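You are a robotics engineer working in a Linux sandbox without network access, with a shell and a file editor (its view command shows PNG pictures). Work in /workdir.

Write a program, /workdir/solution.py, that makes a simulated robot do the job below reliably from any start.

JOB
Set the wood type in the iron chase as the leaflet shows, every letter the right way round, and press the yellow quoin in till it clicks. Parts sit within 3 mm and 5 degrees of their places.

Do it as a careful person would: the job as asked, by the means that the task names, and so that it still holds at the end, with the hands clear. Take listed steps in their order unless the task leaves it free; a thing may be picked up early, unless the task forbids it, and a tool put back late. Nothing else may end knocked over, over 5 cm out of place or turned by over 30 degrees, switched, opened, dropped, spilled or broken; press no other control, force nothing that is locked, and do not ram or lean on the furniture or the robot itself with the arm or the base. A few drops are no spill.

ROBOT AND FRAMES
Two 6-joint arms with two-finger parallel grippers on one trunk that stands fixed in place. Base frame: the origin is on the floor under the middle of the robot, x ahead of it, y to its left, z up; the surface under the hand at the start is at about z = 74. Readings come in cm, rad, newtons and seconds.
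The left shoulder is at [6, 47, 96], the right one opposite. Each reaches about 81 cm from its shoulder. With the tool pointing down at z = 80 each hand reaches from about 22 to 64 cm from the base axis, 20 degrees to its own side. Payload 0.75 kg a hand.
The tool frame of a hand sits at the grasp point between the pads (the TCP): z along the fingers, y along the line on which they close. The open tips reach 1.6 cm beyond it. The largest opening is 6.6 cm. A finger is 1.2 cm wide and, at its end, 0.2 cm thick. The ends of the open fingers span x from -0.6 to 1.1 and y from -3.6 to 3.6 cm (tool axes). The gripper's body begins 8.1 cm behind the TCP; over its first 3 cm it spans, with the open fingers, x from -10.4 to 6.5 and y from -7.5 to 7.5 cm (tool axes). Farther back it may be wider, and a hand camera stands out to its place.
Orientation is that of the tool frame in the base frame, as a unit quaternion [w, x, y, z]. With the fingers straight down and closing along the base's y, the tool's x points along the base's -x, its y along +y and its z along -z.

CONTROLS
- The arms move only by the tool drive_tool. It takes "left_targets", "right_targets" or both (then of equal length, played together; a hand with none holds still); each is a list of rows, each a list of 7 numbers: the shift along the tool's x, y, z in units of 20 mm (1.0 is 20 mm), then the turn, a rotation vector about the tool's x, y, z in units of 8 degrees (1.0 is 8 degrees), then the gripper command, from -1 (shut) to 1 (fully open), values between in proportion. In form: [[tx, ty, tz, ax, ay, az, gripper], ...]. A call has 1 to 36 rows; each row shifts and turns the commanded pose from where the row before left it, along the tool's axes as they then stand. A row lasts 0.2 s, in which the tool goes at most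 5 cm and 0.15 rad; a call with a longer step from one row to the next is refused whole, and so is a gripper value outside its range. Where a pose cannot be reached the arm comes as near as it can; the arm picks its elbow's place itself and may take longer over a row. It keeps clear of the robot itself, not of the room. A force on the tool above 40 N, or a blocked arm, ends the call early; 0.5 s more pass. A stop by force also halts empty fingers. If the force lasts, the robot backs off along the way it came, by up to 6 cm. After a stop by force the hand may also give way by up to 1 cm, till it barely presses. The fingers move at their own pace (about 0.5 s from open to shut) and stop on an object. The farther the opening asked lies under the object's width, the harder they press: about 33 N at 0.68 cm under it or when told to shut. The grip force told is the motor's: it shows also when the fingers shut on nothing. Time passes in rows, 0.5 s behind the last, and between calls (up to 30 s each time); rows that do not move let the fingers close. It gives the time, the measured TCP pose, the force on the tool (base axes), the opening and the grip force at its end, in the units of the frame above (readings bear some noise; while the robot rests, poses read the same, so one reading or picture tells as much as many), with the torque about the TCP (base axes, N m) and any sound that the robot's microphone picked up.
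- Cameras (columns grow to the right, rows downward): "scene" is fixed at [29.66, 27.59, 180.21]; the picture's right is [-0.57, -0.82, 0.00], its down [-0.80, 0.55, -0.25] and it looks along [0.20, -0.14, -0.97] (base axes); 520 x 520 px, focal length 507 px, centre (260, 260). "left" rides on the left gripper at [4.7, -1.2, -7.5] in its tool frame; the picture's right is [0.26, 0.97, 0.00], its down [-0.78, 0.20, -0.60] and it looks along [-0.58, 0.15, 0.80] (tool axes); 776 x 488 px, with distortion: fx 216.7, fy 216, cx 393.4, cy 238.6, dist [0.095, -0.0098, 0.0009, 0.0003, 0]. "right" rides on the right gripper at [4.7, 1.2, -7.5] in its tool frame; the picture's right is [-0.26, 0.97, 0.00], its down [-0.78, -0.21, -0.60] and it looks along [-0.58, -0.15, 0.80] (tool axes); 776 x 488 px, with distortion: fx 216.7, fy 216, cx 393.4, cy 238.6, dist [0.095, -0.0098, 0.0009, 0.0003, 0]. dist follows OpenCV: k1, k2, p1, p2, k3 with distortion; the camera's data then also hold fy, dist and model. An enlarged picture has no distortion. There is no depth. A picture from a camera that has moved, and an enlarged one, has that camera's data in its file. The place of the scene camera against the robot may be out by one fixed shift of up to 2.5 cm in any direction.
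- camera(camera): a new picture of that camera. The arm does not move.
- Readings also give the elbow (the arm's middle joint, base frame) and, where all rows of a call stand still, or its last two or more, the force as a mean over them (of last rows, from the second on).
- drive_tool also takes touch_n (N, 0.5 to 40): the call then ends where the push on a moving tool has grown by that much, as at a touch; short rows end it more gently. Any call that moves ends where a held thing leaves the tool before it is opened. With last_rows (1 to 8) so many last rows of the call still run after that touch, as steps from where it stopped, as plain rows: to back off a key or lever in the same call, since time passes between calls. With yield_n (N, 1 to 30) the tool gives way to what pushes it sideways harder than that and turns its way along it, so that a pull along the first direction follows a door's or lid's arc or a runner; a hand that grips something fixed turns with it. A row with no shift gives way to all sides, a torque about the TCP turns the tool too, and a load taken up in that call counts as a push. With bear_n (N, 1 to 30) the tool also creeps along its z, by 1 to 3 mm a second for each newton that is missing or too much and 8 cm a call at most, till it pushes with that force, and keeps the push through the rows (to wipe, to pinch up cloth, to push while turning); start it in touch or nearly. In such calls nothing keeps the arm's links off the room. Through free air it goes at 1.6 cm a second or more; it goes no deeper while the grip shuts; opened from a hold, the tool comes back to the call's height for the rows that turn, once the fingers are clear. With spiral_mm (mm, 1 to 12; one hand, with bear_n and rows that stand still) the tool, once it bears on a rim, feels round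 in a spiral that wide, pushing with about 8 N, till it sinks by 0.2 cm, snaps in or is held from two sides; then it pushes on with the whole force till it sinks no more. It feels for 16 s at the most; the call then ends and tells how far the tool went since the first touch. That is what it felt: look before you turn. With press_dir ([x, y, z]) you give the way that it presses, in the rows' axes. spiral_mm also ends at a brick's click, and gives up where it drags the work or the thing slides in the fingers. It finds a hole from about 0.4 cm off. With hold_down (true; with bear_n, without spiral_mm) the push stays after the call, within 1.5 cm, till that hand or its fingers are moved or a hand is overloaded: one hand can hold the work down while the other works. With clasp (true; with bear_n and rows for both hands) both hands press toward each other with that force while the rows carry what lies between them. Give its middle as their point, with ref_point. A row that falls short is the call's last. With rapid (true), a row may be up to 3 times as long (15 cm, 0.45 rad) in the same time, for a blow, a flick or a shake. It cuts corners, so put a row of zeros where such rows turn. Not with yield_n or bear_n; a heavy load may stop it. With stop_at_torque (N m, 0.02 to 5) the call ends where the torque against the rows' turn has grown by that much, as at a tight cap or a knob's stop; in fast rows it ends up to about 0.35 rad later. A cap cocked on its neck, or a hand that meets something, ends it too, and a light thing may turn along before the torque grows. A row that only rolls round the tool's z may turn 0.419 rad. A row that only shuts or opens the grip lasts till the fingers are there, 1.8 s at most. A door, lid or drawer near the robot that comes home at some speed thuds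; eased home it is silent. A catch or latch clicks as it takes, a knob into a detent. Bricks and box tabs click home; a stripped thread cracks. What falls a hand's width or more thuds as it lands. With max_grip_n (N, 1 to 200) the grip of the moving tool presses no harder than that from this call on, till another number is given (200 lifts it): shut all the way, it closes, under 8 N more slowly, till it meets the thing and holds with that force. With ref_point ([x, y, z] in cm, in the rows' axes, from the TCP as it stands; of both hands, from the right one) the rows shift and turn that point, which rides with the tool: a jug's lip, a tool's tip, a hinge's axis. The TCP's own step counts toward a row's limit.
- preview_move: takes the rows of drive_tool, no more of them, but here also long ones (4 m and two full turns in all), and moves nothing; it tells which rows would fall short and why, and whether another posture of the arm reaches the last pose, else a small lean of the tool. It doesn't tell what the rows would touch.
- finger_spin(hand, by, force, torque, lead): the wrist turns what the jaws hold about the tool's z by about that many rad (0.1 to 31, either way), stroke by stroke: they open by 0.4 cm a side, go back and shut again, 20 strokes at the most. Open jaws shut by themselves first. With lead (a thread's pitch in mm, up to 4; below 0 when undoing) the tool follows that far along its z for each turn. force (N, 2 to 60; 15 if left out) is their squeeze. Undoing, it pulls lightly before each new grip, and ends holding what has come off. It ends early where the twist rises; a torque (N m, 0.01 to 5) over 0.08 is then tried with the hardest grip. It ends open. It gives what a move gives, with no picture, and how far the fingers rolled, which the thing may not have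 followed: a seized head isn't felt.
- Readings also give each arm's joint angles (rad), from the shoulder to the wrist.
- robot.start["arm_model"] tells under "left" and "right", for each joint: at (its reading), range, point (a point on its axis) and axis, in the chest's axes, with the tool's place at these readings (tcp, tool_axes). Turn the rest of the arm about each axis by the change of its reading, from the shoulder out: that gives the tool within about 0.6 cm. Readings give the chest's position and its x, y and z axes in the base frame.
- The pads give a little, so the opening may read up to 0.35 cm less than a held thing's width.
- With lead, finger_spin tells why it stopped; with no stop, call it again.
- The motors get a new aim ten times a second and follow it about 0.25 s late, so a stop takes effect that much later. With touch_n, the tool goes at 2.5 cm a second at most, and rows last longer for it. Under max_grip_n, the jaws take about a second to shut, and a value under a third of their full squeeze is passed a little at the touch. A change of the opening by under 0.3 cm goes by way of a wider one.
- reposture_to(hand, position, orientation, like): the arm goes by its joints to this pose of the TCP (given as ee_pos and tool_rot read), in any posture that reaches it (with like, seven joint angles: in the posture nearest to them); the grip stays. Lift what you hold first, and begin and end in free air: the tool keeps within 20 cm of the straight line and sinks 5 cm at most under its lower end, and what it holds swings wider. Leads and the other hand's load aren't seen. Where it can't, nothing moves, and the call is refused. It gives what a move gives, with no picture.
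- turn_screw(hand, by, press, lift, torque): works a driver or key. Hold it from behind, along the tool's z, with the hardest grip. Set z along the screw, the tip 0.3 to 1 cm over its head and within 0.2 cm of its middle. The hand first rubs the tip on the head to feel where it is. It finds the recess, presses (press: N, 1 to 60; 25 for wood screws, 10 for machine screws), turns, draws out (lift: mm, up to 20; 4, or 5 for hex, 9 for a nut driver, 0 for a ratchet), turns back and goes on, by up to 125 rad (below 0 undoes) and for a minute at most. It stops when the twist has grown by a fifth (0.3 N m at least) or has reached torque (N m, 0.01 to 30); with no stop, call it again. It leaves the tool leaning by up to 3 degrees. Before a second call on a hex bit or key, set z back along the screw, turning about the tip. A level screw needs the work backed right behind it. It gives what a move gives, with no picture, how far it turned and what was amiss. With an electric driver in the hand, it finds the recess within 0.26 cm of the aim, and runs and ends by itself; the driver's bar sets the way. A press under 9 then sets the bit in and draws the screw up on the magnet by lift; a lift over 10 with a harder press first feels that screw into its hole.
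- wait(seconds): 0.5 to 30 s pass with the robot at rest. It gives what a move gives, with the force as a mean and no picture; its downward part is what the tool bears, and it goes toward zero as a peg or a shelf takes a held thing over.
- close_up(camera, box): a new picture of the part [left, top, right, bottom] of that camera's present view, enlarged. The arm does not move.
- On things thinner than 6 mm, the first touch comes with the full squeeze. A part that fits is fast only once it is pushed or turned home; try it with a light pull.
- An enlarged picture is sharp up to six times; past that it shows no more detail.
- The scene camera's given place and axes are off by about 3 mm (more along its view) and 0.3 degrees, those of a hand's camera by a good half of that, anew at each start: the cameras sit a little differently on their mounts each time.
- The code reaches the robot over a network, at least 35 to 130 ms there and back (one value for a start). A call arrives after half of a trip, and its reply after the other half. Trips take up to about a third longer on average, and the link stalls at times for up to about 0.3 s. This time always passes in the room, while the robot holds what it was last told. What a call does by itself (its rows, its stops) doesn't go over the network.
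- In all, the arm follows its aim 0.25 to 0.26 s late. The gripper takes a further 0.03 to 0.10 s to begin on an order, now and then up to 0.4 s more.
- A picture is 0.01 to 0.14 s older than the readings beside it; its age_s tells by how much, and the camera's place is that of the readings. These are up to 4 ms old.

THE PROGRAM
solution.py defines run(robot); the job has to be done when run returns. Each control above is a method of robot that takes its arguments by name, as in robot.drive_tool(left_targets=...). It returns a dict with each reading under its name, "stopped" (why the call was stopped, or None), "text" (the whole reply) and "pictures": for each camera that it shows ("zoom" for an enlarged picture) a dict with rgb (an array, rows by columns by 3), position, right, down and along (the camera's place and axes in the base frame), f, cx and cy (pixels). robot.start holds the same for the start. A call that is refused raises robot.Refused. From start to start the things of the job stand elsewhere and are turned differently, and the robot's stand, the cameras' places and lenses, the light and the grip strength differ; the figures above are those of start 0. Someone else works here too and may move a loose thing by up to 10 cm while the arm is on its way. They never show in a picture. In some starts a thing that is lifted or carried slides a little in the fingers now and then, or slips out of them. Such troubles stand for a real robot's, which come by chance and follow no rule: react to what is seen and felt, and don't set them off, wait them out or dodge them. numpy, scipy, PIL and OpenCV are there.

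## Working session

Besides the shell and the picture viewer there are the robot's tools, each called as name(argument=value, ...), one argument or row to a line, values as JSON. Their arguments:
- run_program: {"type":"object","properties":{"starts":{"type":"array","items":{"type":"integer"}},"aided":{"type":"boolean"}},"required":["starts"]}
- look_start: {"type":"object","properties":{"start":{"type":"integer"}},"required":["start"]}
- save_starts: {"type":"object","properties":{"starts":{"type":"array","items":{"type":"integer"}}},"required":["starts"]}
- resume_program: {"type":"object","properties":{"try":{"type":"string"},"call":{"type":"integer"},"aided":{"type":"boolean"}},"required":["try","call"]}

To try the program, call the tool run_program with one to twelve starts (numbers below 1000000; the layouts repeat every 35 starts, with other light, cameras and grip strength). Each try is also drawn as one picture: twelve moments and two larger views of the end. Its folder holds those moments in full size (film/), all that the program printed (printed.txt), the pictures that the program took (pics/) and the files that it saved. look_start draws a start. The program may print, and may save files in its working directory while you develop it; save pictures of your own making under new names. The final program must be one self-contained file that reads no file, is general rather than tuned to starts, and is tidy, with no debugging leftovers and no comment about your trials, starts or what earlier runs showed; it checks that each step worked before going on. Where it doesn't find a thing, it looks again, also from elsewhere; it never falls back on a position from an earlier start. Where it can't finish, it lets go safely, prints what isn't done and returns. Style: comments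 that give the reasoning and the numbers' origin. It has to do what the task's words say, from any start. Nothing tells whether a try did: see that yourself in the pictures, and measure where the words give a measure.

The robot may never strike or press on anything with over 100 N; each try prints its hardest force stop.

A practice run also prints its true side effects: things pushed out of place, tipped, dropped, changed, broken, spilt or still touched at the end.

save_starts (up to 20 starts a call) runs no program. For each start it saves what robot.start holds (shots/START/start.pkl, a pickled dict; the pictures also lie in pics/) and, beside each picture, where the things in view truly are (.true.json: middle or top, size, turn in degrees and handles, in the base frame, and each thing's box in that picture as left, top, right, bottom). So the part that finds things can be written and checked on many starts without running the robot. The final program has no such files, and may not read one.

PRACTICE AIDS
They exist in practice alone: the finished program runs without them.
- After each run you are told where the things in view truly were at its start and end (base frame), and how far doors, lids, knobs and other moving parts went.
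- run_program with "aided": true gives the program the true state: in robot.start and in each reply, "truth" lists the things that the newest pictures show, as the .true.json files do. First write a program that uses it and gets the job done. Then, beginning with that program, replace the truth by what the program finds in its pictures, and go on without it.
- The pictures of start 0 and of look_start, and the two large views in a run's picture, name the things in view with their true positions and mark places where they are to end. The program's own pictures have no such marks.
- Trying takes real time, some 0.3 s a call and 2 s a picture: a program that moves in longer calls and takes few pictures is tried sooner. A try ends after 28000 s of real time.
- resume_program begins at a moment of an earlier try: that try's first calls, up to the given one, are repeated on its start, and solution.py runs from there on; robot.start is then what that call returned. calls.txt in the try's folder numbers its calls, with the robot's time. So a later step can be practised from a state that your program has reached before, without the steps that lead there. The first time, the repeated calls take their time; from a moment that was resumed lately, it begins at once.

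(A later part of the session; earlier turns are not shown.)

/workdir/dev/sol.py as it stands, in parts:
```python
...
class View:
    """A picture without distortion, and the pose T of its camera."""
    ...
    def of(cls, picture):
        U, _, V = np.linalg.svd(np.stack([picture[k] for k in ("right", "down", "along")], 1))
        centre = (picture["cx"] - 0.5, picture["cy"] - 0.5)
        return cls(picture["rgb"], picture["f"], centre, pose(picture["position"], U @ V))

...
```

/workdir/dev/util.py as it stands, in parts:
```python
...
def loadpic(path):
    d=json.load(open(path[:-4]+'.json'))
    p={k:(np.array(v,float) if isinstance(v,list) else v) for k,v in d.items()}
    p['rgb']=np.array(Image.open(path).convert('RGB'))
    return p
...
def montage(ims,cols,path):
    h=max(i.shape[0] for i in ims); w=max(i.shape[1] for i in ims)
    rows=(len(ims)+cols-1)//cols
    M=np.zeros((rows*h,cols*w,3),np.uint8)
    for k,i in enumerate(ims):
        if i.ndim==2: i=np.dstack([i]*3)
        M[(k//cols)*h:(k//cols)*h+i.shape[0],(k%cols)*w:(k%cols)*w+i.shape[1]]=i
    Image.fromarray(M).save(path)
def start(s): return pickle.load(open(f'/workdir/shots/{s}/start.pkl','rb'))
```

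```bash
cd /workdir; cat src/e_kinematics.py src/f_arm.py; cat dev/du.py; cat dev/t1.py; cat dev/x1.py; cat solution.py
```

```text
# ======================================================================================
# The arm's geometry, worked out from robot.start["arm_model"]. The joints are: heading,
# shoulder, elbow, forearm roll, wrist pitch and tool roll.
# ======================================================================================

SHOULDER = np.array([6.0, 47.0, 96.0])      # the left one; the right is its mirror image
UPPER_ARM, FOREARM, HAND_LENGTH = np.array([5.955, 0, 30.0]), 30.0, 19.98
JOINT_AXES = np.array([EZ, EY, EY, EZ, EY, EZ])
LINKS = np.array([0 * EZ, UPPER_ARM, FOREARM * EZ, 0 * EZ, 0 * EZ, HAND_LENGTH * EZ])
# The joints' ranges, less a margin for errors; a nearly straight elbow or wrist is hard to steer.
LOWEST, HIGHEST = np.array([-2.9, -1.7, 0.45, -1.9, -1.6, -2.95]), np.array([2.9, 1.17, 2.9, 1.9, 1.7, 2.95])
DOWN = np.diag([-1.0, 1.0, -1.0])


def chain(shoulder, q):
    """The tool's pose, and each joint's axis and a point on it."""
    R, p, axes, points = np.eye(3), shoulder, [], []
    for turn, axis, link in zip(rot(JOINT_AXES * q[:, None]), JOINT_AXES, LINKS):
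        axes.append(R @ axis)
        points.append(p)
        R = R @ turn
        p = p + R @ link
    return pose(p, R), np.array(axes), np.array(points)


def joints_for(shoulder, T):
    """The joint angles, elbow up, for one tool pose or a stack. Out of reach the elbow is straight."""
    wrist = T[..., :3, 3] - T[..., :3, 2] * HAND_LENGTH - shoulder
    upper, kink = length(UPPER_ARM), np.arctan2(UPPER_ARM[0], UPPER_ARM[2])
    bend = np.arccos(np.clip((length(wrist) ** 2 - upper ** 2 - FOREARM ** 2) / (2 * upper * FOREARM), -1, 1))
    heading = np.arctan2(wrist[..., 1], wrist[..., 0])
    pitch = (np.arctan2(length(wrist[..., :2]), wrist[..., 2])
             - np.arctan2(FOREARM * np.sin(bend), upper + FOREARM * np.cos(bend)))
    M = rot(-(pitch + bend)[..., None] * EY) @ rot(-heading[..., None] * EZ) @ T[..., :3, :3]
    # Of the wrist's two solutions, this is the one with the forearm rolled least.
    flip = np.where(M[..., 0, 2] < 0, -1, 1)
    return np.stack([heading, pitch - kink, bend + kink, np.arctan2(flip * M[..., 1, 2], flip * M[..., 0, 2]),
                     flip * np.arccos(np.clip(M[..., 2, 2], -1, 1)),
                     np.arctan2(flip * M[..., 2, 1], -flip * M[..., 2, 0])], -1)


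def weight_torques(axes, points, tool):
    """Roughly the torque (N m) of the arm's own weight on each joint."""
    masses = ((1.2, (points[1] + points[2]) / 2, 2), (1.0, (points[2] + points[3]) / 2, 3),
              (1.0, tool[:3, 3] - 13 * tool[:3, 2], 6))
    return sum(0.0981 * mass * (np.cross(middle - points, -EZ) * axes).sum(1) * (np.arange(6) < carriers)
               for mass, middle, carriers in masses)


# ======================================================================================
# Driving an arm. Two things stand between an order and the fingertips. The joints stick
# within a band about their aim, which the readings show. And the fingertips aren't where
# they are read, which the hand's camera shows.
# ======================================================================================

STIFFNESS = np.array([80.0, 80.0, 80.0, 10.0, 10.0, 10.0])      # N m per rad
STICKING = np.array([4.5, 15.0, 7.0, 3.0, 3.0, 5.0]) * 1e-3     # half that band, in rad
SCATTER = np.array([1.2, 1.5, 5.0, 3.0, 4.0, 3.0]) * 1e-3       # of where a joint comes to rest
SLIGHT, ELBOW_JERK = 0.6 * SCATTER, 0.03
FULL_GAP = 6.6
HAND_BOX = [120, 20, 660, 400]      # the part of a hand camera's view with the fingers and what lies ahead
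# Expected errors of: the joints' zeros, their sag for each N m, the robot's place in the
# world (the scene camera may be 2.5 cm out), and the camera's place on the hand.
EXPECTED = np.r_[0.015, 0.015, 0.02, 0.06, 0.04, 0.03, 1e-5, 1e-3, 2e-3, 3e-3, 3e-3, 1e-5,
                 1.5, 1.5, 0.5, 0.006, 0.006, 0.008, 0.2, 0.2, 0.2, 0.003, 0.003, 0.003]


class Halted(Exception):
    """The robot ended a move early."""


def read_pose(reply, hand):
    return pose(reply[hand + "_ee_pos"], Rotation.from_quat(np.roll(reply[hand + "_tool_rot"], -1)).as_matrix())


def between(T0, T1, stride):
    """Poses on the straight way from T0 to T1, stride cm or a matching turn apart."""
    step = offset(T1, T0)
    n = int(max(length(step[:3]), 20 * length(step[3:])) / stride) + 1
    return [moved(T0, step * k / n) for k in range(1, n + 1)]


class Arm:
    def __init__(self, robot, name):
        self.robot, self.name, self.side = robot, name, 1 if name == "left" else -1
        self.shoulder = SHOULDER * (1, self.side, 1)
        self.ordered = read_pose(robot.start, name)
        self.mount = inv(self.ordered) @ View.of(robot.start["pictures"][name]).T
        self.base, self.errors, self.doubt = pose(), np.zeros(24), np.diag(EXPECTED ** 2)
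        self.lag = np.c_[np.array([0, 0.01, 0, 0, 0, 0]), STICKING]     # each joint's sag and width
        self.lag_doubt = np.array([np.diag([0.015, 0.15 * width]) ** 2 for width in STICKING])
        self.opening = FULL_GAP
        self.read(robot.start)

    def read(self, reply):
        self.q = joints_for(self.shoulder, read_pose(reply, self.name))
        self.gap, self.force = reply[self.name + "_finger_gap"], np.array(reply[self.name + "_wrist_force"])
        self.reply = reply

    # ---- where the hand truly is -----------------------------------------------------

    def slip(self, q):
        """By how much the joints' true angles exceed their readings q."""
        tool, axes, points = chain(self.shoulder, q)
        return self.errors[:6] + self.errors[6:12] * weight_torques(axes, points, tool)

    @property
    def stand(self):
        return moved(self.base, self.errors[12:18])

    def tool_at(self, q):
        return self.stand @ chain(self.shoulder, q + self.slip(q))[0]

    @property
    def tool(self):
        return self.tool_at(self.q)

    @property
    def lens(self):
        """The camera's pose in the tool's frame."""
        return moved(self.mount, self.errors[18:])

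    def joints(self, T):
        """The readings at which the tool truly has the pose T."""
        q = joints_for(self.shoulder, inv(self.stand) @ T)
        return q - self.slip(q)

    def reaches(self, T):
        """Which of these poses are within the joints' ranges."""
        q = joints_for(self.shoulder, inv(self.stand) @ T)
        read = q - self.errors[:6]
        return ((np.minimum(q, read) > LOWEST) & (np.maximum(q, read) < HIGHEST)).all(-1)

    def photograph(self):
        """A view from the hand's camera, posed as well as the calibration so far allows."""
        view = View.of(self.robot.close_up(camera=self.name, box=HAND_BOX)["pictures"]["zoom"])
        self.q = joints_for(self.shoulder, view.T @ inv(self.mount))
        view.T = self.tool @ self.lens
        return view

    def camera_slopes(self):
        """How the camera's pose changes with each of the errors."""
        tool, axes, points = chain(self.shoulder, self.q + self.slip(self.q))
        torques, stand = weight_torques(axes, points, tool), self.stand
        eye, axes, points = (stand @ tool @ self.lens)[:3, 3], axes @ stand[:3, :3].T, apply(stand, points)
        by_joints = np.c_[np.cross(axes, eye - points), axes].T
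        by_stand = np.block([[np.eye(3), np.cross(np.eye(3), eye - stand[:3, 3]).T], [np.zeros((3, 3)), np.eye(3)]])
        return np.hstack([by_joints, by_joints * torques, by_stand, np.kron(np.eye(2), (stand @ tool)[:3, :3])])

    def learn(self, slopes, surprise, covariance):
        """One step of a Kalman filter on the errors."""
        gain = self.doubt @ slopes.T @ np.linalg.inv(slopes @ self.doubt @ slopes.T + covariance)
        self.errors = self.errors + gain @ surprise
        self.doubt = self.doubt - gain @ slopes @ self.doubt
        self.doubt = (self.doubt + self.doubt.T) / 2

    # ---- moving ----------------------------------------------------------------------

    def send(self, aims, **options):
        """Plays joint aims as rows, with steps between where the rows would be too long."""
        rows, poses, grip = [], [self.ordered], 2 * self.opening / FULL_GAP - 1
        last = joints_for(self.shoulder, self.ordered)
        for aim in aims:
            for n in itertools.count(1):
                more = [chain(self.shoulder, last + (aim - last) * k / n)[0] for k in range(1, n + 1)]
                steps = [inv(a) @ b for a, b in zip(poses[-1:] + more, more)]
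                steps = np.array([np.r_[T[:3, 3], rotvec(T[:3, :3])] for T in steps])
                if length(steps[:, :3]).max() < 4.5 and length(steps[:, 3:]).max() < 0.145:
                    break
            rows += [[*map(float, step / np.repeat((2, 8 * DEG), 3)), grip] for step in steps]
            poses, last = poses + more, aim
        for first in range(0, len(rows), 36):
            reply = self.robot.drive_tool(**{self.name + "_targets": rows[first:first + 36]}, **options)
            self.ordered = poses[min(first + 36, len(rows))]
            self.read(reply)
            if reply["stopped"]:
                self.ordered = read_pose(reply, self.name)
                raise Halted(reply["stopped"])

    def follow(self, path, force=None, free=True, **options):
        """Leads the joints through the readings in path. Each joint that is to move is aimed past its
        goal by the width it sticks, and all against their sag. force (N, world axes) is added at the
        fingertips. After a move that nothing hindered (free), what is left teaches sag and width."""
        start, aims, ways = self.q, [], np.zeros(6)
        turning = start
        for q in path:
            going = np.abs(q - turning) > SLIGHT
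            ways, turning = np.where(going, np.sign(q - turning), ways), np.where(going, q, turning)
            aims.append(q + ways * self.lag[:, 1] - self.lag[:, 0])
        if force is not None:
            tool, axes, points = chain(self.shoulder, q)
            give = (np.cross((apply(tool, TIP_Z * EZ) - points) / 100, force) * axes).sum(1) / STIFFNESS
            aims = [aim + give * (k + 1) / len(aims) for k, aim in enumerate(aims)]
        self.lag_doubt += np.diag([0.02, 0.004]) ** 2 * min(length(q - start), 1.0)
        self.send(aims + aims[-1:], **options)
        for j in np.nonzero(ways)[0] if free else ():
            slope, doubt = np.array([1, -ways[j]]), self.lag_doubt[j]
            gain = doubt @ slope / (slope @ doubt @ slope + SCATTER[j] ** 2)
            self.lag[j] += gain * np.clip(self.q[j] - q[j], -0.03, 0.03)
            self.lag[j, 1] = np.clip(self.lag[j, 1], 0.3 * STICKING[j], 1.6 * STICKING[j])
            self.lag_doubt[j] = doubt - np.outer(gain, slope @ doubt) + np.diag([0.4, 0.1]) * SCATTER[j] ** 2

    def trimmed(self, T, point):
        """Readings that bring a point of the tool (in its frame) to where T has it. The elbow moves
        only by jerks, so a small change is left to the other joints, for a slight tilt."""
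        goal = self.joints(T)
        if abs(goal[2] - self.q[2]) > ELBOW_JERK:
            return goal
        tool, axes, points = chain(self.shoulder, goal)
        slopes = np.c_[np.cross(axes, apply(tool, point) - points), 4 * axes].T
        kept = np.eye(6)[2] * (self.q[2] - goal[2])
        slopes, wanted = slopes * (1 - np.eye(6)[2]), -slopes @ kept
        return goal + kept + np.linalg.solve(slopes.T @ slopes + np.eye(6), slopes.T @ wanted)

    def slide(self, T, stride=1.0, point=TIP_Z * EZ, **options):
        """Goes straight to the tool pose T."""
        path = np.array([self.joints(X) for X in between(self.tool, T, stride)])
        change = self.trimmed(T, point) - path[-1]
        self.follow(path + np.outer(np.arange(1, len(path) + 1) / len(path), change), **options)

    def miss(self, T, point=TIP_Z * EZ):
        return apply(self.tool, point) - apply(T, point)
import sys; sys.path.insert(0,'/workdir/dev')
from sol import *
from util import loadpic, montage, start
import glob, json, pickle, time
from PIL import Image
np.set_printoptions(precision=2,suppress=True,linewidth=200)
def overlay(v,bodies,zoom=1,edges=True):
    big=View(cv2.resize(v.rgb,None,fx=zoom,fy=zoom),v.f*zoom,(v.centre+.5)*zoom-.5,v.T) if zoom!=1 else v
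    d=Drawing(big,bodies); im=np.clip(big.rgb,0,255).astype(np.uint8); c=d.colour.astype(int)+20*d.owner.astype(int)
    e=(c!=np.roll(c,1,0))|(c!=np.roll(c,1,1)); im[e]=(im[e]*0.4+np.array([0,150,150])).astype(np.uint8)
    return im
def truth(s): return json.load(open(f'/workdir/shots/{s%35}/pics/000_scene.true.json'))['things']
from du import *
p,Ts=pickle.load(open('dev/static3.pkl','rb')); S=(0,4,5,15,20,24,26,29)
res={}
for s,(Tc,Tb) in zip(S,Ts):
    if len(sys.argv)>1 and str(s) not in sys.argv[1:]: continue
    t0=time.time(); T=inv(Tb)@Tc
    plain=View.of(loadpic(sorted(glob.glob(f'runs/008_start{s}/pics/*scene.png'))[1])); plain.T=T
    tiles=[View.of(q) for q in map(loadpic,sorted(glob.glob(f'runs/008_start{s}/pics/*zoom.png'))) if q['position'][2]>140]
    for v in tiles: v.T=T
    def tile(p): return min(tiles,key=lambda v:np.abs(v.pixels(p)-260).max())
    known=[BENCH]; out=[]
    for name in ('quoin','strip'):
        for G in bar_spots(plain,known,KINDS[name]):
            b=match_bar(tile(G[:3,3]),G,KINDS[name],known); ok=b.match>.55 and b.purity>.6; out.append((b,ok))
            if ok: known.append(b)
    tried=[]
    while True:
        sp=[x for x in block_spots(plain,known) if all(length(x-y)>1.0 for y in tried)]
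        if not sp: break
        for x in sp:
            if any(length((x-b.middle)[:2])<1.5 for b in known[1:]): tried.append(x); continue
            tried.append(x); ks=[KINDS[k] for k in LETTERS]
            b=match_block(tile(x),x,known,ks,UPRIGHT,UPRIGHT)
            if b and not (b.match>.8 and b.purity>.8):
                c=match_block(tile(x),x,known,ks,UPRIGHT,LEANS)
                if c and c.score>b.score: b=c
            if b:
                ok=b.match>.6 and b.purity>.6; out.append((b,ok))
                if ok: known.append(b)
    print(s,len(known)-1,len(tried),'%.0fs'%(time.time()-t0),' '.join('%s%s:%d/%d/%.0f%s'%('' if ok else '!',b.kind.name[:2],b.match*100,b.purity*100,b.score,'' if b.flat else '~%d'%(length(tilt_of(b.T))/DEG)) for b,ok in out))
    res[s]=(T,[(b.kind.name,b.T,b.flat) for b in known[1:]])
pickle.dump(res,open('dev/parts.pkl','wb'))
from du import *
import os, sol
def run(robot):
    log=[]; rng=np.random.default_rng(1); s=int(os.getcwd().split('start')[-1])
    for var in range(3):
      A=Arm(robot,'left') if var==0 else A
      sol.ELBOW_JERK=(0,.03,.06)[var]
      for k in range(5):
        while True:
            T=pose((rng.uniform(38,58),rng.uniform(0,25),88),rot(EX*-rng.uniform(0,.5))@rot(EZ*np.pi/2)@DOWN)
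            if A.reaches(T) and A.reaches(shifted(T,-5*EZ)): break
        def go(tag,st=1): A.slide(T,st); log.append((var,tag,A.miss(T),offset(A.tool,T)[3:],A.lag.copy()))
        go('far',3); go('fix1'); go('fix2')
        for d in ((0,0,-3),(0,0,-1.5),(0,.5,0),(.4,0,0),(0,0,-1),(0,-1.5,0)):
            T=shifted(T,d); go(str(d)); go('fix')
    pickle.dump(log,open('log.pkl','wb'))
import sys; sys.path.insert(0,'/workdir/dev')
import x1
def run(robot): x1.run(robot)
```

View /workdir/start0/pics/000_scene.png

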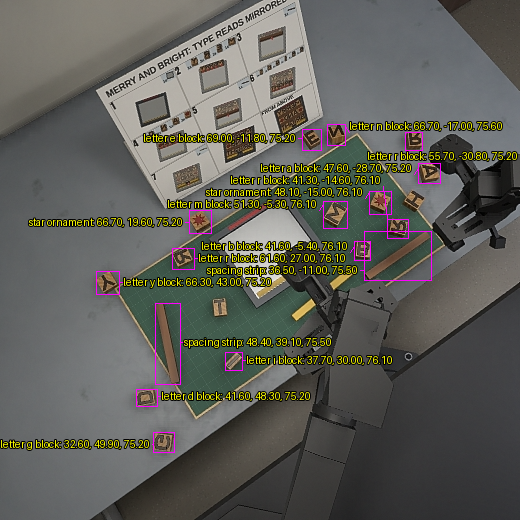

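```bash
cd /workdir; ls runs/008_start0 runs/008_start0/pics | head -60; cat dev/util.py; cat dev/t8.py; cat dev/collect.py
```

```text
runs/008_start0:
calls.txt
film
film.png
pics
printed.txt
solution.py

runs/008_start0/pics:
000_left.json
000_left.png
000_right.json
000_right.png
000_scene.json
000_scene.png
004_scene.json
004_scene.png
005_zoom.json
005_zoom.png
006_zoom.json
006_zoom.png
007_zoom.json
007_zoom.png
008_zoom.json
008_zoom.png
009_zoom.json
009_zoom.png
010_zoom.json
010_zoom.png
011_zoom.json
011_zoom.png
012_zoom.json
012_zoom.png
013_zoom.json
013_zoom.png
014_zoom.json
014_zoom.png
020_zoom.json
020_zoom.png
024_zoom.json
024_zoom.png
028_zoom.json
028_zoom.png
031_zoom.json
031_zoom.png
035_zoom.json
035_zoom.png
038_zoom.json
038_zoom.png
043_zoom.json
043_zoom.png
048_zoom.json
048_zoom.png
052_zoom.json
052_zoom.png
058_zoom.json
058_zoom.png
061_zoom.json
061_zoom.png
064_zoom.json
import json,pickle,numpy as np,cv2,glob
from PIL import Image
def loadpic(path):
    d=json.load(open(path[:-4]+'.json'))
    p={k:(np.array(v,float) if isinstance(v,list) else v) for k,v in d.items()}
    p['rgb']=np.array(Image.open(path).convert('RGB'))
    return p
def project(p,P):
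    d=np.asarray(P,float)-p['position']
    z=d@p['along']; x=d@p['right']/z; y=d@p['down']/z
    if p.get('dist') is not None:
        k1,k2,p1,p2,k3=p['dist']; r2=x*x+y*y; k=1+k1*r2+k2*r2**2+k3*r2**3
        x,y=x*k+2*p1*x*y+p2*(r2+2*x*x), y*k+p1*(r2+2*y*y)+2*p2*x*y
    return np.stack([p['cx']+p['f']*x,p['cy']+p.get('fy',p['f'])*y],-1)
def top(p,x0,x1,y0,y1,z,res):
    xs=np.arange(x1,x0,-res); ys=np.arange(y1,y0,-res)
    X,Y=np.meshgrid(xs,ys,indexing='ij')
    uv=project(p,np.stack([X,Y,np.full_like(X,z)],-1)).astype(np.float32)-0.5
    return cv2.remap(p['rgb'],uv[...,0],uv[...,1],cv2.INTER_CUBIC)
def montage(ims,cols,path):
    h=max(i.shape[0] for i in ims); w=max(i.shape[1] for i in ims)
    rows=(len(ims)+cols-1)//cols
    M=np.zeros((rows*h,cols*w,3),np.uint8)
    for k,i in enumerate(ims):
        if i.ndim==2: i=np.dstack([i]*3)
        M[(k//cols)*h:(k//cols)*h+i.shape[0],(k%cols)*w:(k%cols)*w+i.shape[1]]=i
    Image.fromarray(M).save(path)
def start(s): return pickle.load(open(f'/workdir/shots/{s}/start.pkl','rb'))
from du import *
import sol
out=pickle.load(open('dev/hv2.pkl','rb'))
def build(x):
    sol.FINGER=((x[0],*x[1:5]),(-3.2,*x[5:9]))+FINGER[2:]
    F=[]
    for side in (1,-1):
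        r=finger_rings(side)+EY*side*3.3; F.append([r[0]])
        for i in range(4): F+=[[[r[0][i],r[0][i-1],r[1][i-1]]],[[r[0][i],r[1][i-1],r[1][i]]]]
    return Shape([(f,HAND) for f in F],.0713)
x=np.r_[FINGER[0],FINGER[1][1:]]; x0=x.copy(); obs=[]
for s,(T,o,L,hv) in out.items():
    for hand in ('left','right'):
        c=[e for e in hv if e[0]==hand and e[5]>.75]; c=c[-1::-4][:3]
        if c: obs.append([[(f,Tv,M,[Part(KINDS[k],Y) for k,Y,_ in L]) for h,f,T0,Tv,M,q,sd in c],np.array([.3,0,0]),s,hand])
for it,reach in enumerate((12,8,5,3,3)):
    sh=build(x); D=np.stack([(build(x+1e-7*e).points-sh.points)/1e-7 for e in np.eye(9)],-1); idx={p.tobytes():i for i,p in enumerate(sh.points)}
    P=1/np.array([.03,.1,.1,.003,.03,.2,.2,.1,.1])**2; H=np.diag(P)*50; g=-50*P*(x-x0); ims=[]; Q=[]
    for O in obs:
        A=np.zeros((12,12)); y=np.zeros(12)
        for f,Tv,M,parts in O[0]:
            v=View.of(loadpic(f)); v.T=Tv; b=Body(sh,Tv@inv(M)@pose(O[1])); e=find_edges(v,Drawing(v,[BENCH,b]+parts),b,reach); r,J,_=e.misfit(v); G=J[:,:3]@b.T[:3,:3]
            w=e.found*np.clip(1-(r/(reach*1.3))**2,0,None)**2*(e.points[:,2]>-1.2); J=np.c_[G,np.einsum('ni,nij->nj',G,D[[idx[p.tobytes()] for p in e.points]])]
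            A+=J.T@(J*w[:,None]); y-=J.T@(w*r); Q.append(e.matches(v)[e.points[:,2]>-1.2].mean())
        A[:3,:3]+=np.eye(3)*50/.17**2; y[:3]-=O[1]*50/.17**2; O.append((A,y))
        K=A[3:,:3]@np.linalg.inv(A[:3,:3]); H+=A[3:,3:]-K@A[:3,3:]; g+=y[3:]-K@y[:3]
        ims.append(overlay(v,[b])[170:400,200:580])
    d=np.linalg.solve(H,g); x=x+d
    for O in obs: A,y=O.pop(); O[1]=O[1]+np.linalg.solve(A[:3,:3],y[:3]-A[:3,3:]@d)
    print(x,np.mean(Q))
print([(O[2],O[3][0],O[1]) for O in obs][6:]); montage(ims[:12:2],3,'pics/a.png')
import sys; sys.path.insert(0,'/workdir/dev')
from lib import *
from util import project, top
import cv2
def park(A): A.joint(A.ik(np.array([4,24*A.sg,100.]),Rz(-1.65*A.sg)@DOWN))
def survey(robot,log):
    sc=robot.camera(camera='scene')['pictures']['scene']
    im=top(sc,20,74,-62,72,75.5,0.25); L=np.log(im+8.); v=(L[...,0]-0.5*L[...,1]-0.5*L[...,2]).astype(np.float32)
    g=(L[...,1]-0.7*L[...,0]-0.3*L[...,2]); ok=im.sum(2)>0
    green=(g-np.median(g[ok])>0.12)&ok
    n,lab,st,_=cv2.connectedComponentsWithStats(green.astype(np.uint8)); k=1+np.argmax(st[1:,4])
    mat=np.array([74-(st[k,1]+st[k,3]/2)*.25,72-(st[k,0]+st[k,2]/2)*.25])
    bg=cv2.medianBlur(np.clip(128+np.where(green|~ok,np.median(v[ok&~green]),v)*150,0,255).astype(np.uint8),61)
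    m=((v-(bg-128.)/150>0.13)&ok).astype(np.uint8); m=cv2.morphologyEx(m,cv2.MORPH_OPEN,np.ones((4,4),np.uint8))
    r,c=np.nonzero(m[::4,::4]); P=np.stack([74-r,72-c,np.full(len(r),75.5)],1)
    P=P[(P[:,0]<mat[0]+24)&(P[:,0]>mat[0]-19)]
    uv=project(sc,P); s=sc['f']/np.linalg.norm(sc['position']-[*mat,75]); n=28*s; h=n/2-3*s
    u,v=project(sc,[mat[0]+4.8,mat[1],75]); cs=[(u,v)]
    G=np.stack(np.meshgrid(np.arange(n/2,520-n/2+1,4),np.arange(n/2,520-n/2+1,4)),-1).reshape(-1,2)
    uv=uv[np.abs(uv-cs[0]).max(1)>h]
    while len(uv) and len(cs)<14:
        I=np.abs(G[:,None]-uv[None]).max(2)<h
        far=np.argmax(np.abs(uv-cs[0]).sum(1)); k=np.argmax(I.sum(1)+1000*I[:,far])
        if not I[k,far]: I[k,far]=True
        cs.append(G[k]); uv=uv[~I[k]]
    for u,v in cs: robot.close_up(camera='scene',box=[float(x) for x in (u-n/2,v-n/2,u+n/2,v+n/2)])
    return mat
def calib(robot,A,mat,log,seed):
    rng=np.random.default_rng(seed)
    def shot(tag):
        r=robot.close_up(camera=A.name,box=[120,20,660,360]); log.append(('pic',A.name,tag,r['pictures']['zoom'],A.r['text'],A.q,A.cp,A.cR))
    A.joint(A.ik(np.array([34,26*A.sg,98.]),Rz(-0.7*A.sg)@DOWN))
    k=0
    while k<11:
        p=np.array([mat[0]+rng.uniform(-12,8),mat[1]+rng.uniform(-14,14)+(A.sg*18 if k>7 else 0),rng.uniform(82,86)])
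        rad=p-A.S; rad[2]=0; rad/=np.linalg.norm(rad)
        lean=rng.uniform(0,0.55); d=Rz(rng.uniform(-.8,.8))@rad
        yaw=A.sg*np.pi/2 if k<4 else rng.uniform(-np.pi,np.pi)
        R=rv(np.cross(d,EZ)*lean)@Rz(yaw)@DOWN
        q=A.ik(p,R)
        if q is None or q[2]<0.45 or abs(q[5])>2.9 or A.ik(p+[0,0,4],R) is None: continue
        A.joint(A.ik(A.cp+[0,0,4],A.cR) if A.ik(A.cp+[0,0,4],A.cR) is not None else A.ik(A.cp,A.cR))
        A.joint(A.ik(p+[0,0,4],R)); A.line(p,R); shot('pose')
        if k in (1,5):
            for sg in (1,-1):
                A.joint(q+sg*np.array([.04,-.04,.04,.06,.06,.06])); A.joint(q); shot('back%d'%sg)
            b=np.array([5,18,14,8,8,8])*1e-3
            for sg in (1,-1):
                A.joint(q+sg*np.array([.04,-.04,.04,.06,.06,.06]))
                A.play([A.fk(q+a*b) for a in (0,0,1.5,1.5,-1.2,-1.2,1,1,-.8,-.8,.6,.6,-.4,-.4,0,0)]); shot('dither%d'%sg)
        k+=1
    A.line(A.cp+[0,0,3]+0.1*(A.S-A.cp),A.cR)
    A.joint(A.ik(np.array([34,26*A.sg,98.]),Rz(-0.7*A.sg)@DOWN)); park(A)
def run(robot,cal=True):
    log=[]; L=Arm(robot,'left',log); R=Arm(robot,'right',log)
    park(L); park(R)
    mat=survey(robot,log); log.append(('mat',mat))
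    if cal:
        calib(robot,L,mat,log,1); calib(robot,R,mat,log,2)
    for m in log:
        if m[0]=='pic': m[3].pop('rgb')
    pickle.dump(log,open('log.pkl','wb'))
```

```bash
cd /workdir; ls pics; cat runs/008_start0/calls.txt | head -30; cat runs/008_start0/printed.txt | tail -20; python3 -c "
import pickle
s=pickle.load(open('shots/0/start.pkl','rb')); print(s.keys()); print(s['text'][:1500]); print(s['arm_model']['left'])"; ls shots | wc -l
```

```text
a.png
b.png
m0.png
m1.png
1 3.0 s drive_tool
2 6.0 s drive_tool
3 6.0 s camera
4 7.1 s close_up
5 7.1 s close_up
6 7.2 s close_up
7 7.3 s close_up
8 7.3 s close_up
9 7.4 s close_up
10 7.5 s close_up
11 7.5 s close_up
12 7.6 s close_up
13 7.7 s close_up
14 10.0 s drive_tool
15 10.8 s drive_tool
16 14.8 s drive_tool
17 15.5 s drive_tool
18 15.6 s close_up
19 16.3 s drive_tool
20 17.5 s drive_tool
21 18.5 s drive_tool
22 18.6 s close_up
23 19.5 s drive_tool
24 20.2 s drive_tool
25 20.3 s close_up
26 21.1 s drive_tool
27 21.8 s drive_tool
28 21.9 s close_up
29 22.6 s drive_tool
30 26.4 s drive_tool
  File "<frozen runpy>", line 88, in _run_code
  File "solution.py", line 3, in run
    def run(robot): collect.run(robot)
                    ~~~~~~~~~~~^^^^^^^
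  File "/workdir/dev/collect.py", line 59, in run
    calib(robot,L,mat,log,1); calib(robot,R,mat,log,2)
                              ~~~~~^^^^^^^^^^^^^^^^^^^
  File "/workdir/dev/collect.py", line 50, in calib
    A.play([A.fk(q+a*b) for a in (0,0,1.5,1.5,-1.2,-1.2,1,1,-.8,-.8,.6,.6,-.4,-.4,0,0)]); shot('dither%d'%sg)
    ~~~~~~^^^^^^^^^^^^^^^^^^^^^^^^^^^^^^^^^^^^^^^^^^^^^^^^^^^^^^^^^^^^^^^^^^^^^^^^^^^^^^
  File "/workdir/dev/lib.py", line 44, in play
    r=s.robot.drive_tool(**{s.name+'_targets':s.rows(part,s.grip)},**kw)
    return self._answer()
           ~~~~~~~~~~~~^^
Refused: row 5 steps farther than a row can; nothing moved
dict_keys(['stopped', 'text', 'time', 'left_ee_pos', 'left_tool_rot', 'left_wrist_force', 'left_ft_torque', 'left_finger_gap', 'left_grasp_force', 'left_joint angles', 'left_elbow', 'right_ee_pos', 'right_tool_rot', 'right_wrist_force', 'right_ft_torque', 'right_finger_gap', 'right_grasp_force', 'right_joint angles', 'right_elbow', 'chest position', 'chest axes', 'pictures', 'arm_model'])
time: 0.0
left_ee_pos: [31.12, 16.96, 108.6]
left_tool_rot: [-0.008, 0.0, 1.0, 0.009]
left_wrist_force: [-0.4, 0.2, -0.5]
left_ft_torque: [-0.02, 0.0, -0.01]
left_finger_gap: 6.6
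left_grasp_force: 0.0
left_joint angles: [0.874, 0.133, 0.0, 1.318, 0.0, 1.716, 0.873]
left_elbow: [12.35, 39.35, 124.97]
right_ee_pos: [32.91, -12.73, 101.17]
right_tool_rot: [-0.005, -0.002, 1.0, -0.008]
right_wrist_force: [-0.1, -0.1, -0.4]
right_ft_torque: [0.03, -0.02, 0.0]
right_finger_gap: 6.62
right_grasp_force: 0.0
right_joint angles: [0.906, 0.281, 0.0, 1.358, 0.0, 1.522, 0.902]
right_elbow: [14.66, -35.98, 123.18]
chest position: [0.02, -0.0, 95.99]
chest axes: [[1.0, 0.0, 0.0], [0.0, 1.0, 0.0], [0.0, 0.0, 1.0]]
{'at': [0.87389, 0.13177, 0.0, 1.31755, 0.00087, 1.71566, 0.87214], 'range': [[-3.05433, 3.05433], [-1.81514, 1.22173], [0.0, 0.0], [0.03491, 3.10669], [-3.05433, 3.05433], [-1.8326, 2.19911], [-3.05433, 3.05433]], 'point': [[6.0, 47.0, -4.8], [6.0, 47.0, 0.0], [6.0, 47.0, 0.0], [12.32, 39.45, 28.96], [25.06, 24.23, 31.38], [31.44, 16.62, 32.59], [31.27, 16.8, 22.12]], 'axis': [[0.0, 0.0, -1.0], [0.7668, 0.6419, 0.0], [0.0, 0.0, 0.0], [0.7668, 0.6419, 0.0], [-0.6372, 0.7611, -0.1211], [0.7668, 0.6418, -0.0008], [0.0156, -0.0174, 0.9997]], 'slides': [False, False, False, False, False, False, False], 'tcp': [31.13, 16.96, 12.62], 'tool_axes': [[-0.9999, 0.0008, 0.0149], [0.0011, 0.9998, 0.0174], [-0.0149, 0.0174, -0.9997]]}
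35
```

```bash
cd /workdir; cat > dev/v1.py <<'E'
from du import *
import sol
res=pickle.load(open('dev/parts.pkl','rb'))
T,L=res[0]
tiles=[View.of(q) for q in map(loadpic,sorted(glob.glob(f'runs/008_start0/pics/*zoom.png'))) if q['position'][2]>140]
print(len(tiles))
import glob
fs=sorted(glob.glob('runs/00[2-7]*/pics/*zoom.png'))
print(len(fs)); print(fs[:12])
E
python3 dev/v1.py; ls runs/002_start1/pics runs/004_start0/pics | head -40
```

```text
10
23
['runs/004_start0/pics/003_zoom.png', 'runs/004_start0/pics/004_zoom.png', 'runs/004_start0/pics/005_zoom.png', 'runs/004_start0/pics/006_zoom.png', 'runs/004_start0/pics/007_zoom.png', 'runs/004_start0/pics/008_zoom.png', 'runs/004_start0/pics/009_zoom.png', 'runs/004_start0/pics/010_zoom.png', 'runs/004_start0/pics/011_zoom.png', 'runs/004_start0/pics/012_zoom.png', 'runs/007_start0/pics/005_zoom.png', 'runs/007_start0/pics/006_zoom.png']
runs/002_start1/pics:
000_left.json
000_left.png
000_right.json
000_right.png
000_scene.json
000_scene.png

runs/004_start0/pics:
000_left.json
000_left.png
000_right.json
000_right.png
000_scene.json
000_scene.png
002_scene.json
002_scene.png
003_zoom.json
003_zoom.png
004_zoom.json
004_zoom.png
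005_zoom.json
005_zoom.png
006_zoom.json
006_zoom.png
007_zoom.json
007_zoom.png
008_zoom.json
008_zoom.png
009_zoom.json
009_zoom.png
010_zoom.json
010_zoom.png
011_zoom.json
011_zoom.png
012_zoom.json
012_zoom.png
```

```bash
cd /workdir; python3 -c "
import sys; sys.path.insert(0,'dev')
from util import *
ims=[cv2.resize(loadpic(f'runs/004_start0/pics/{k:03d}_zoom.png')['rgb'],(400,400),interpolation=cv2.INTER_AREA) for k in range(3,13)]
montage(ims,4,'pics/a.png')"
```

```text
(no output)
```

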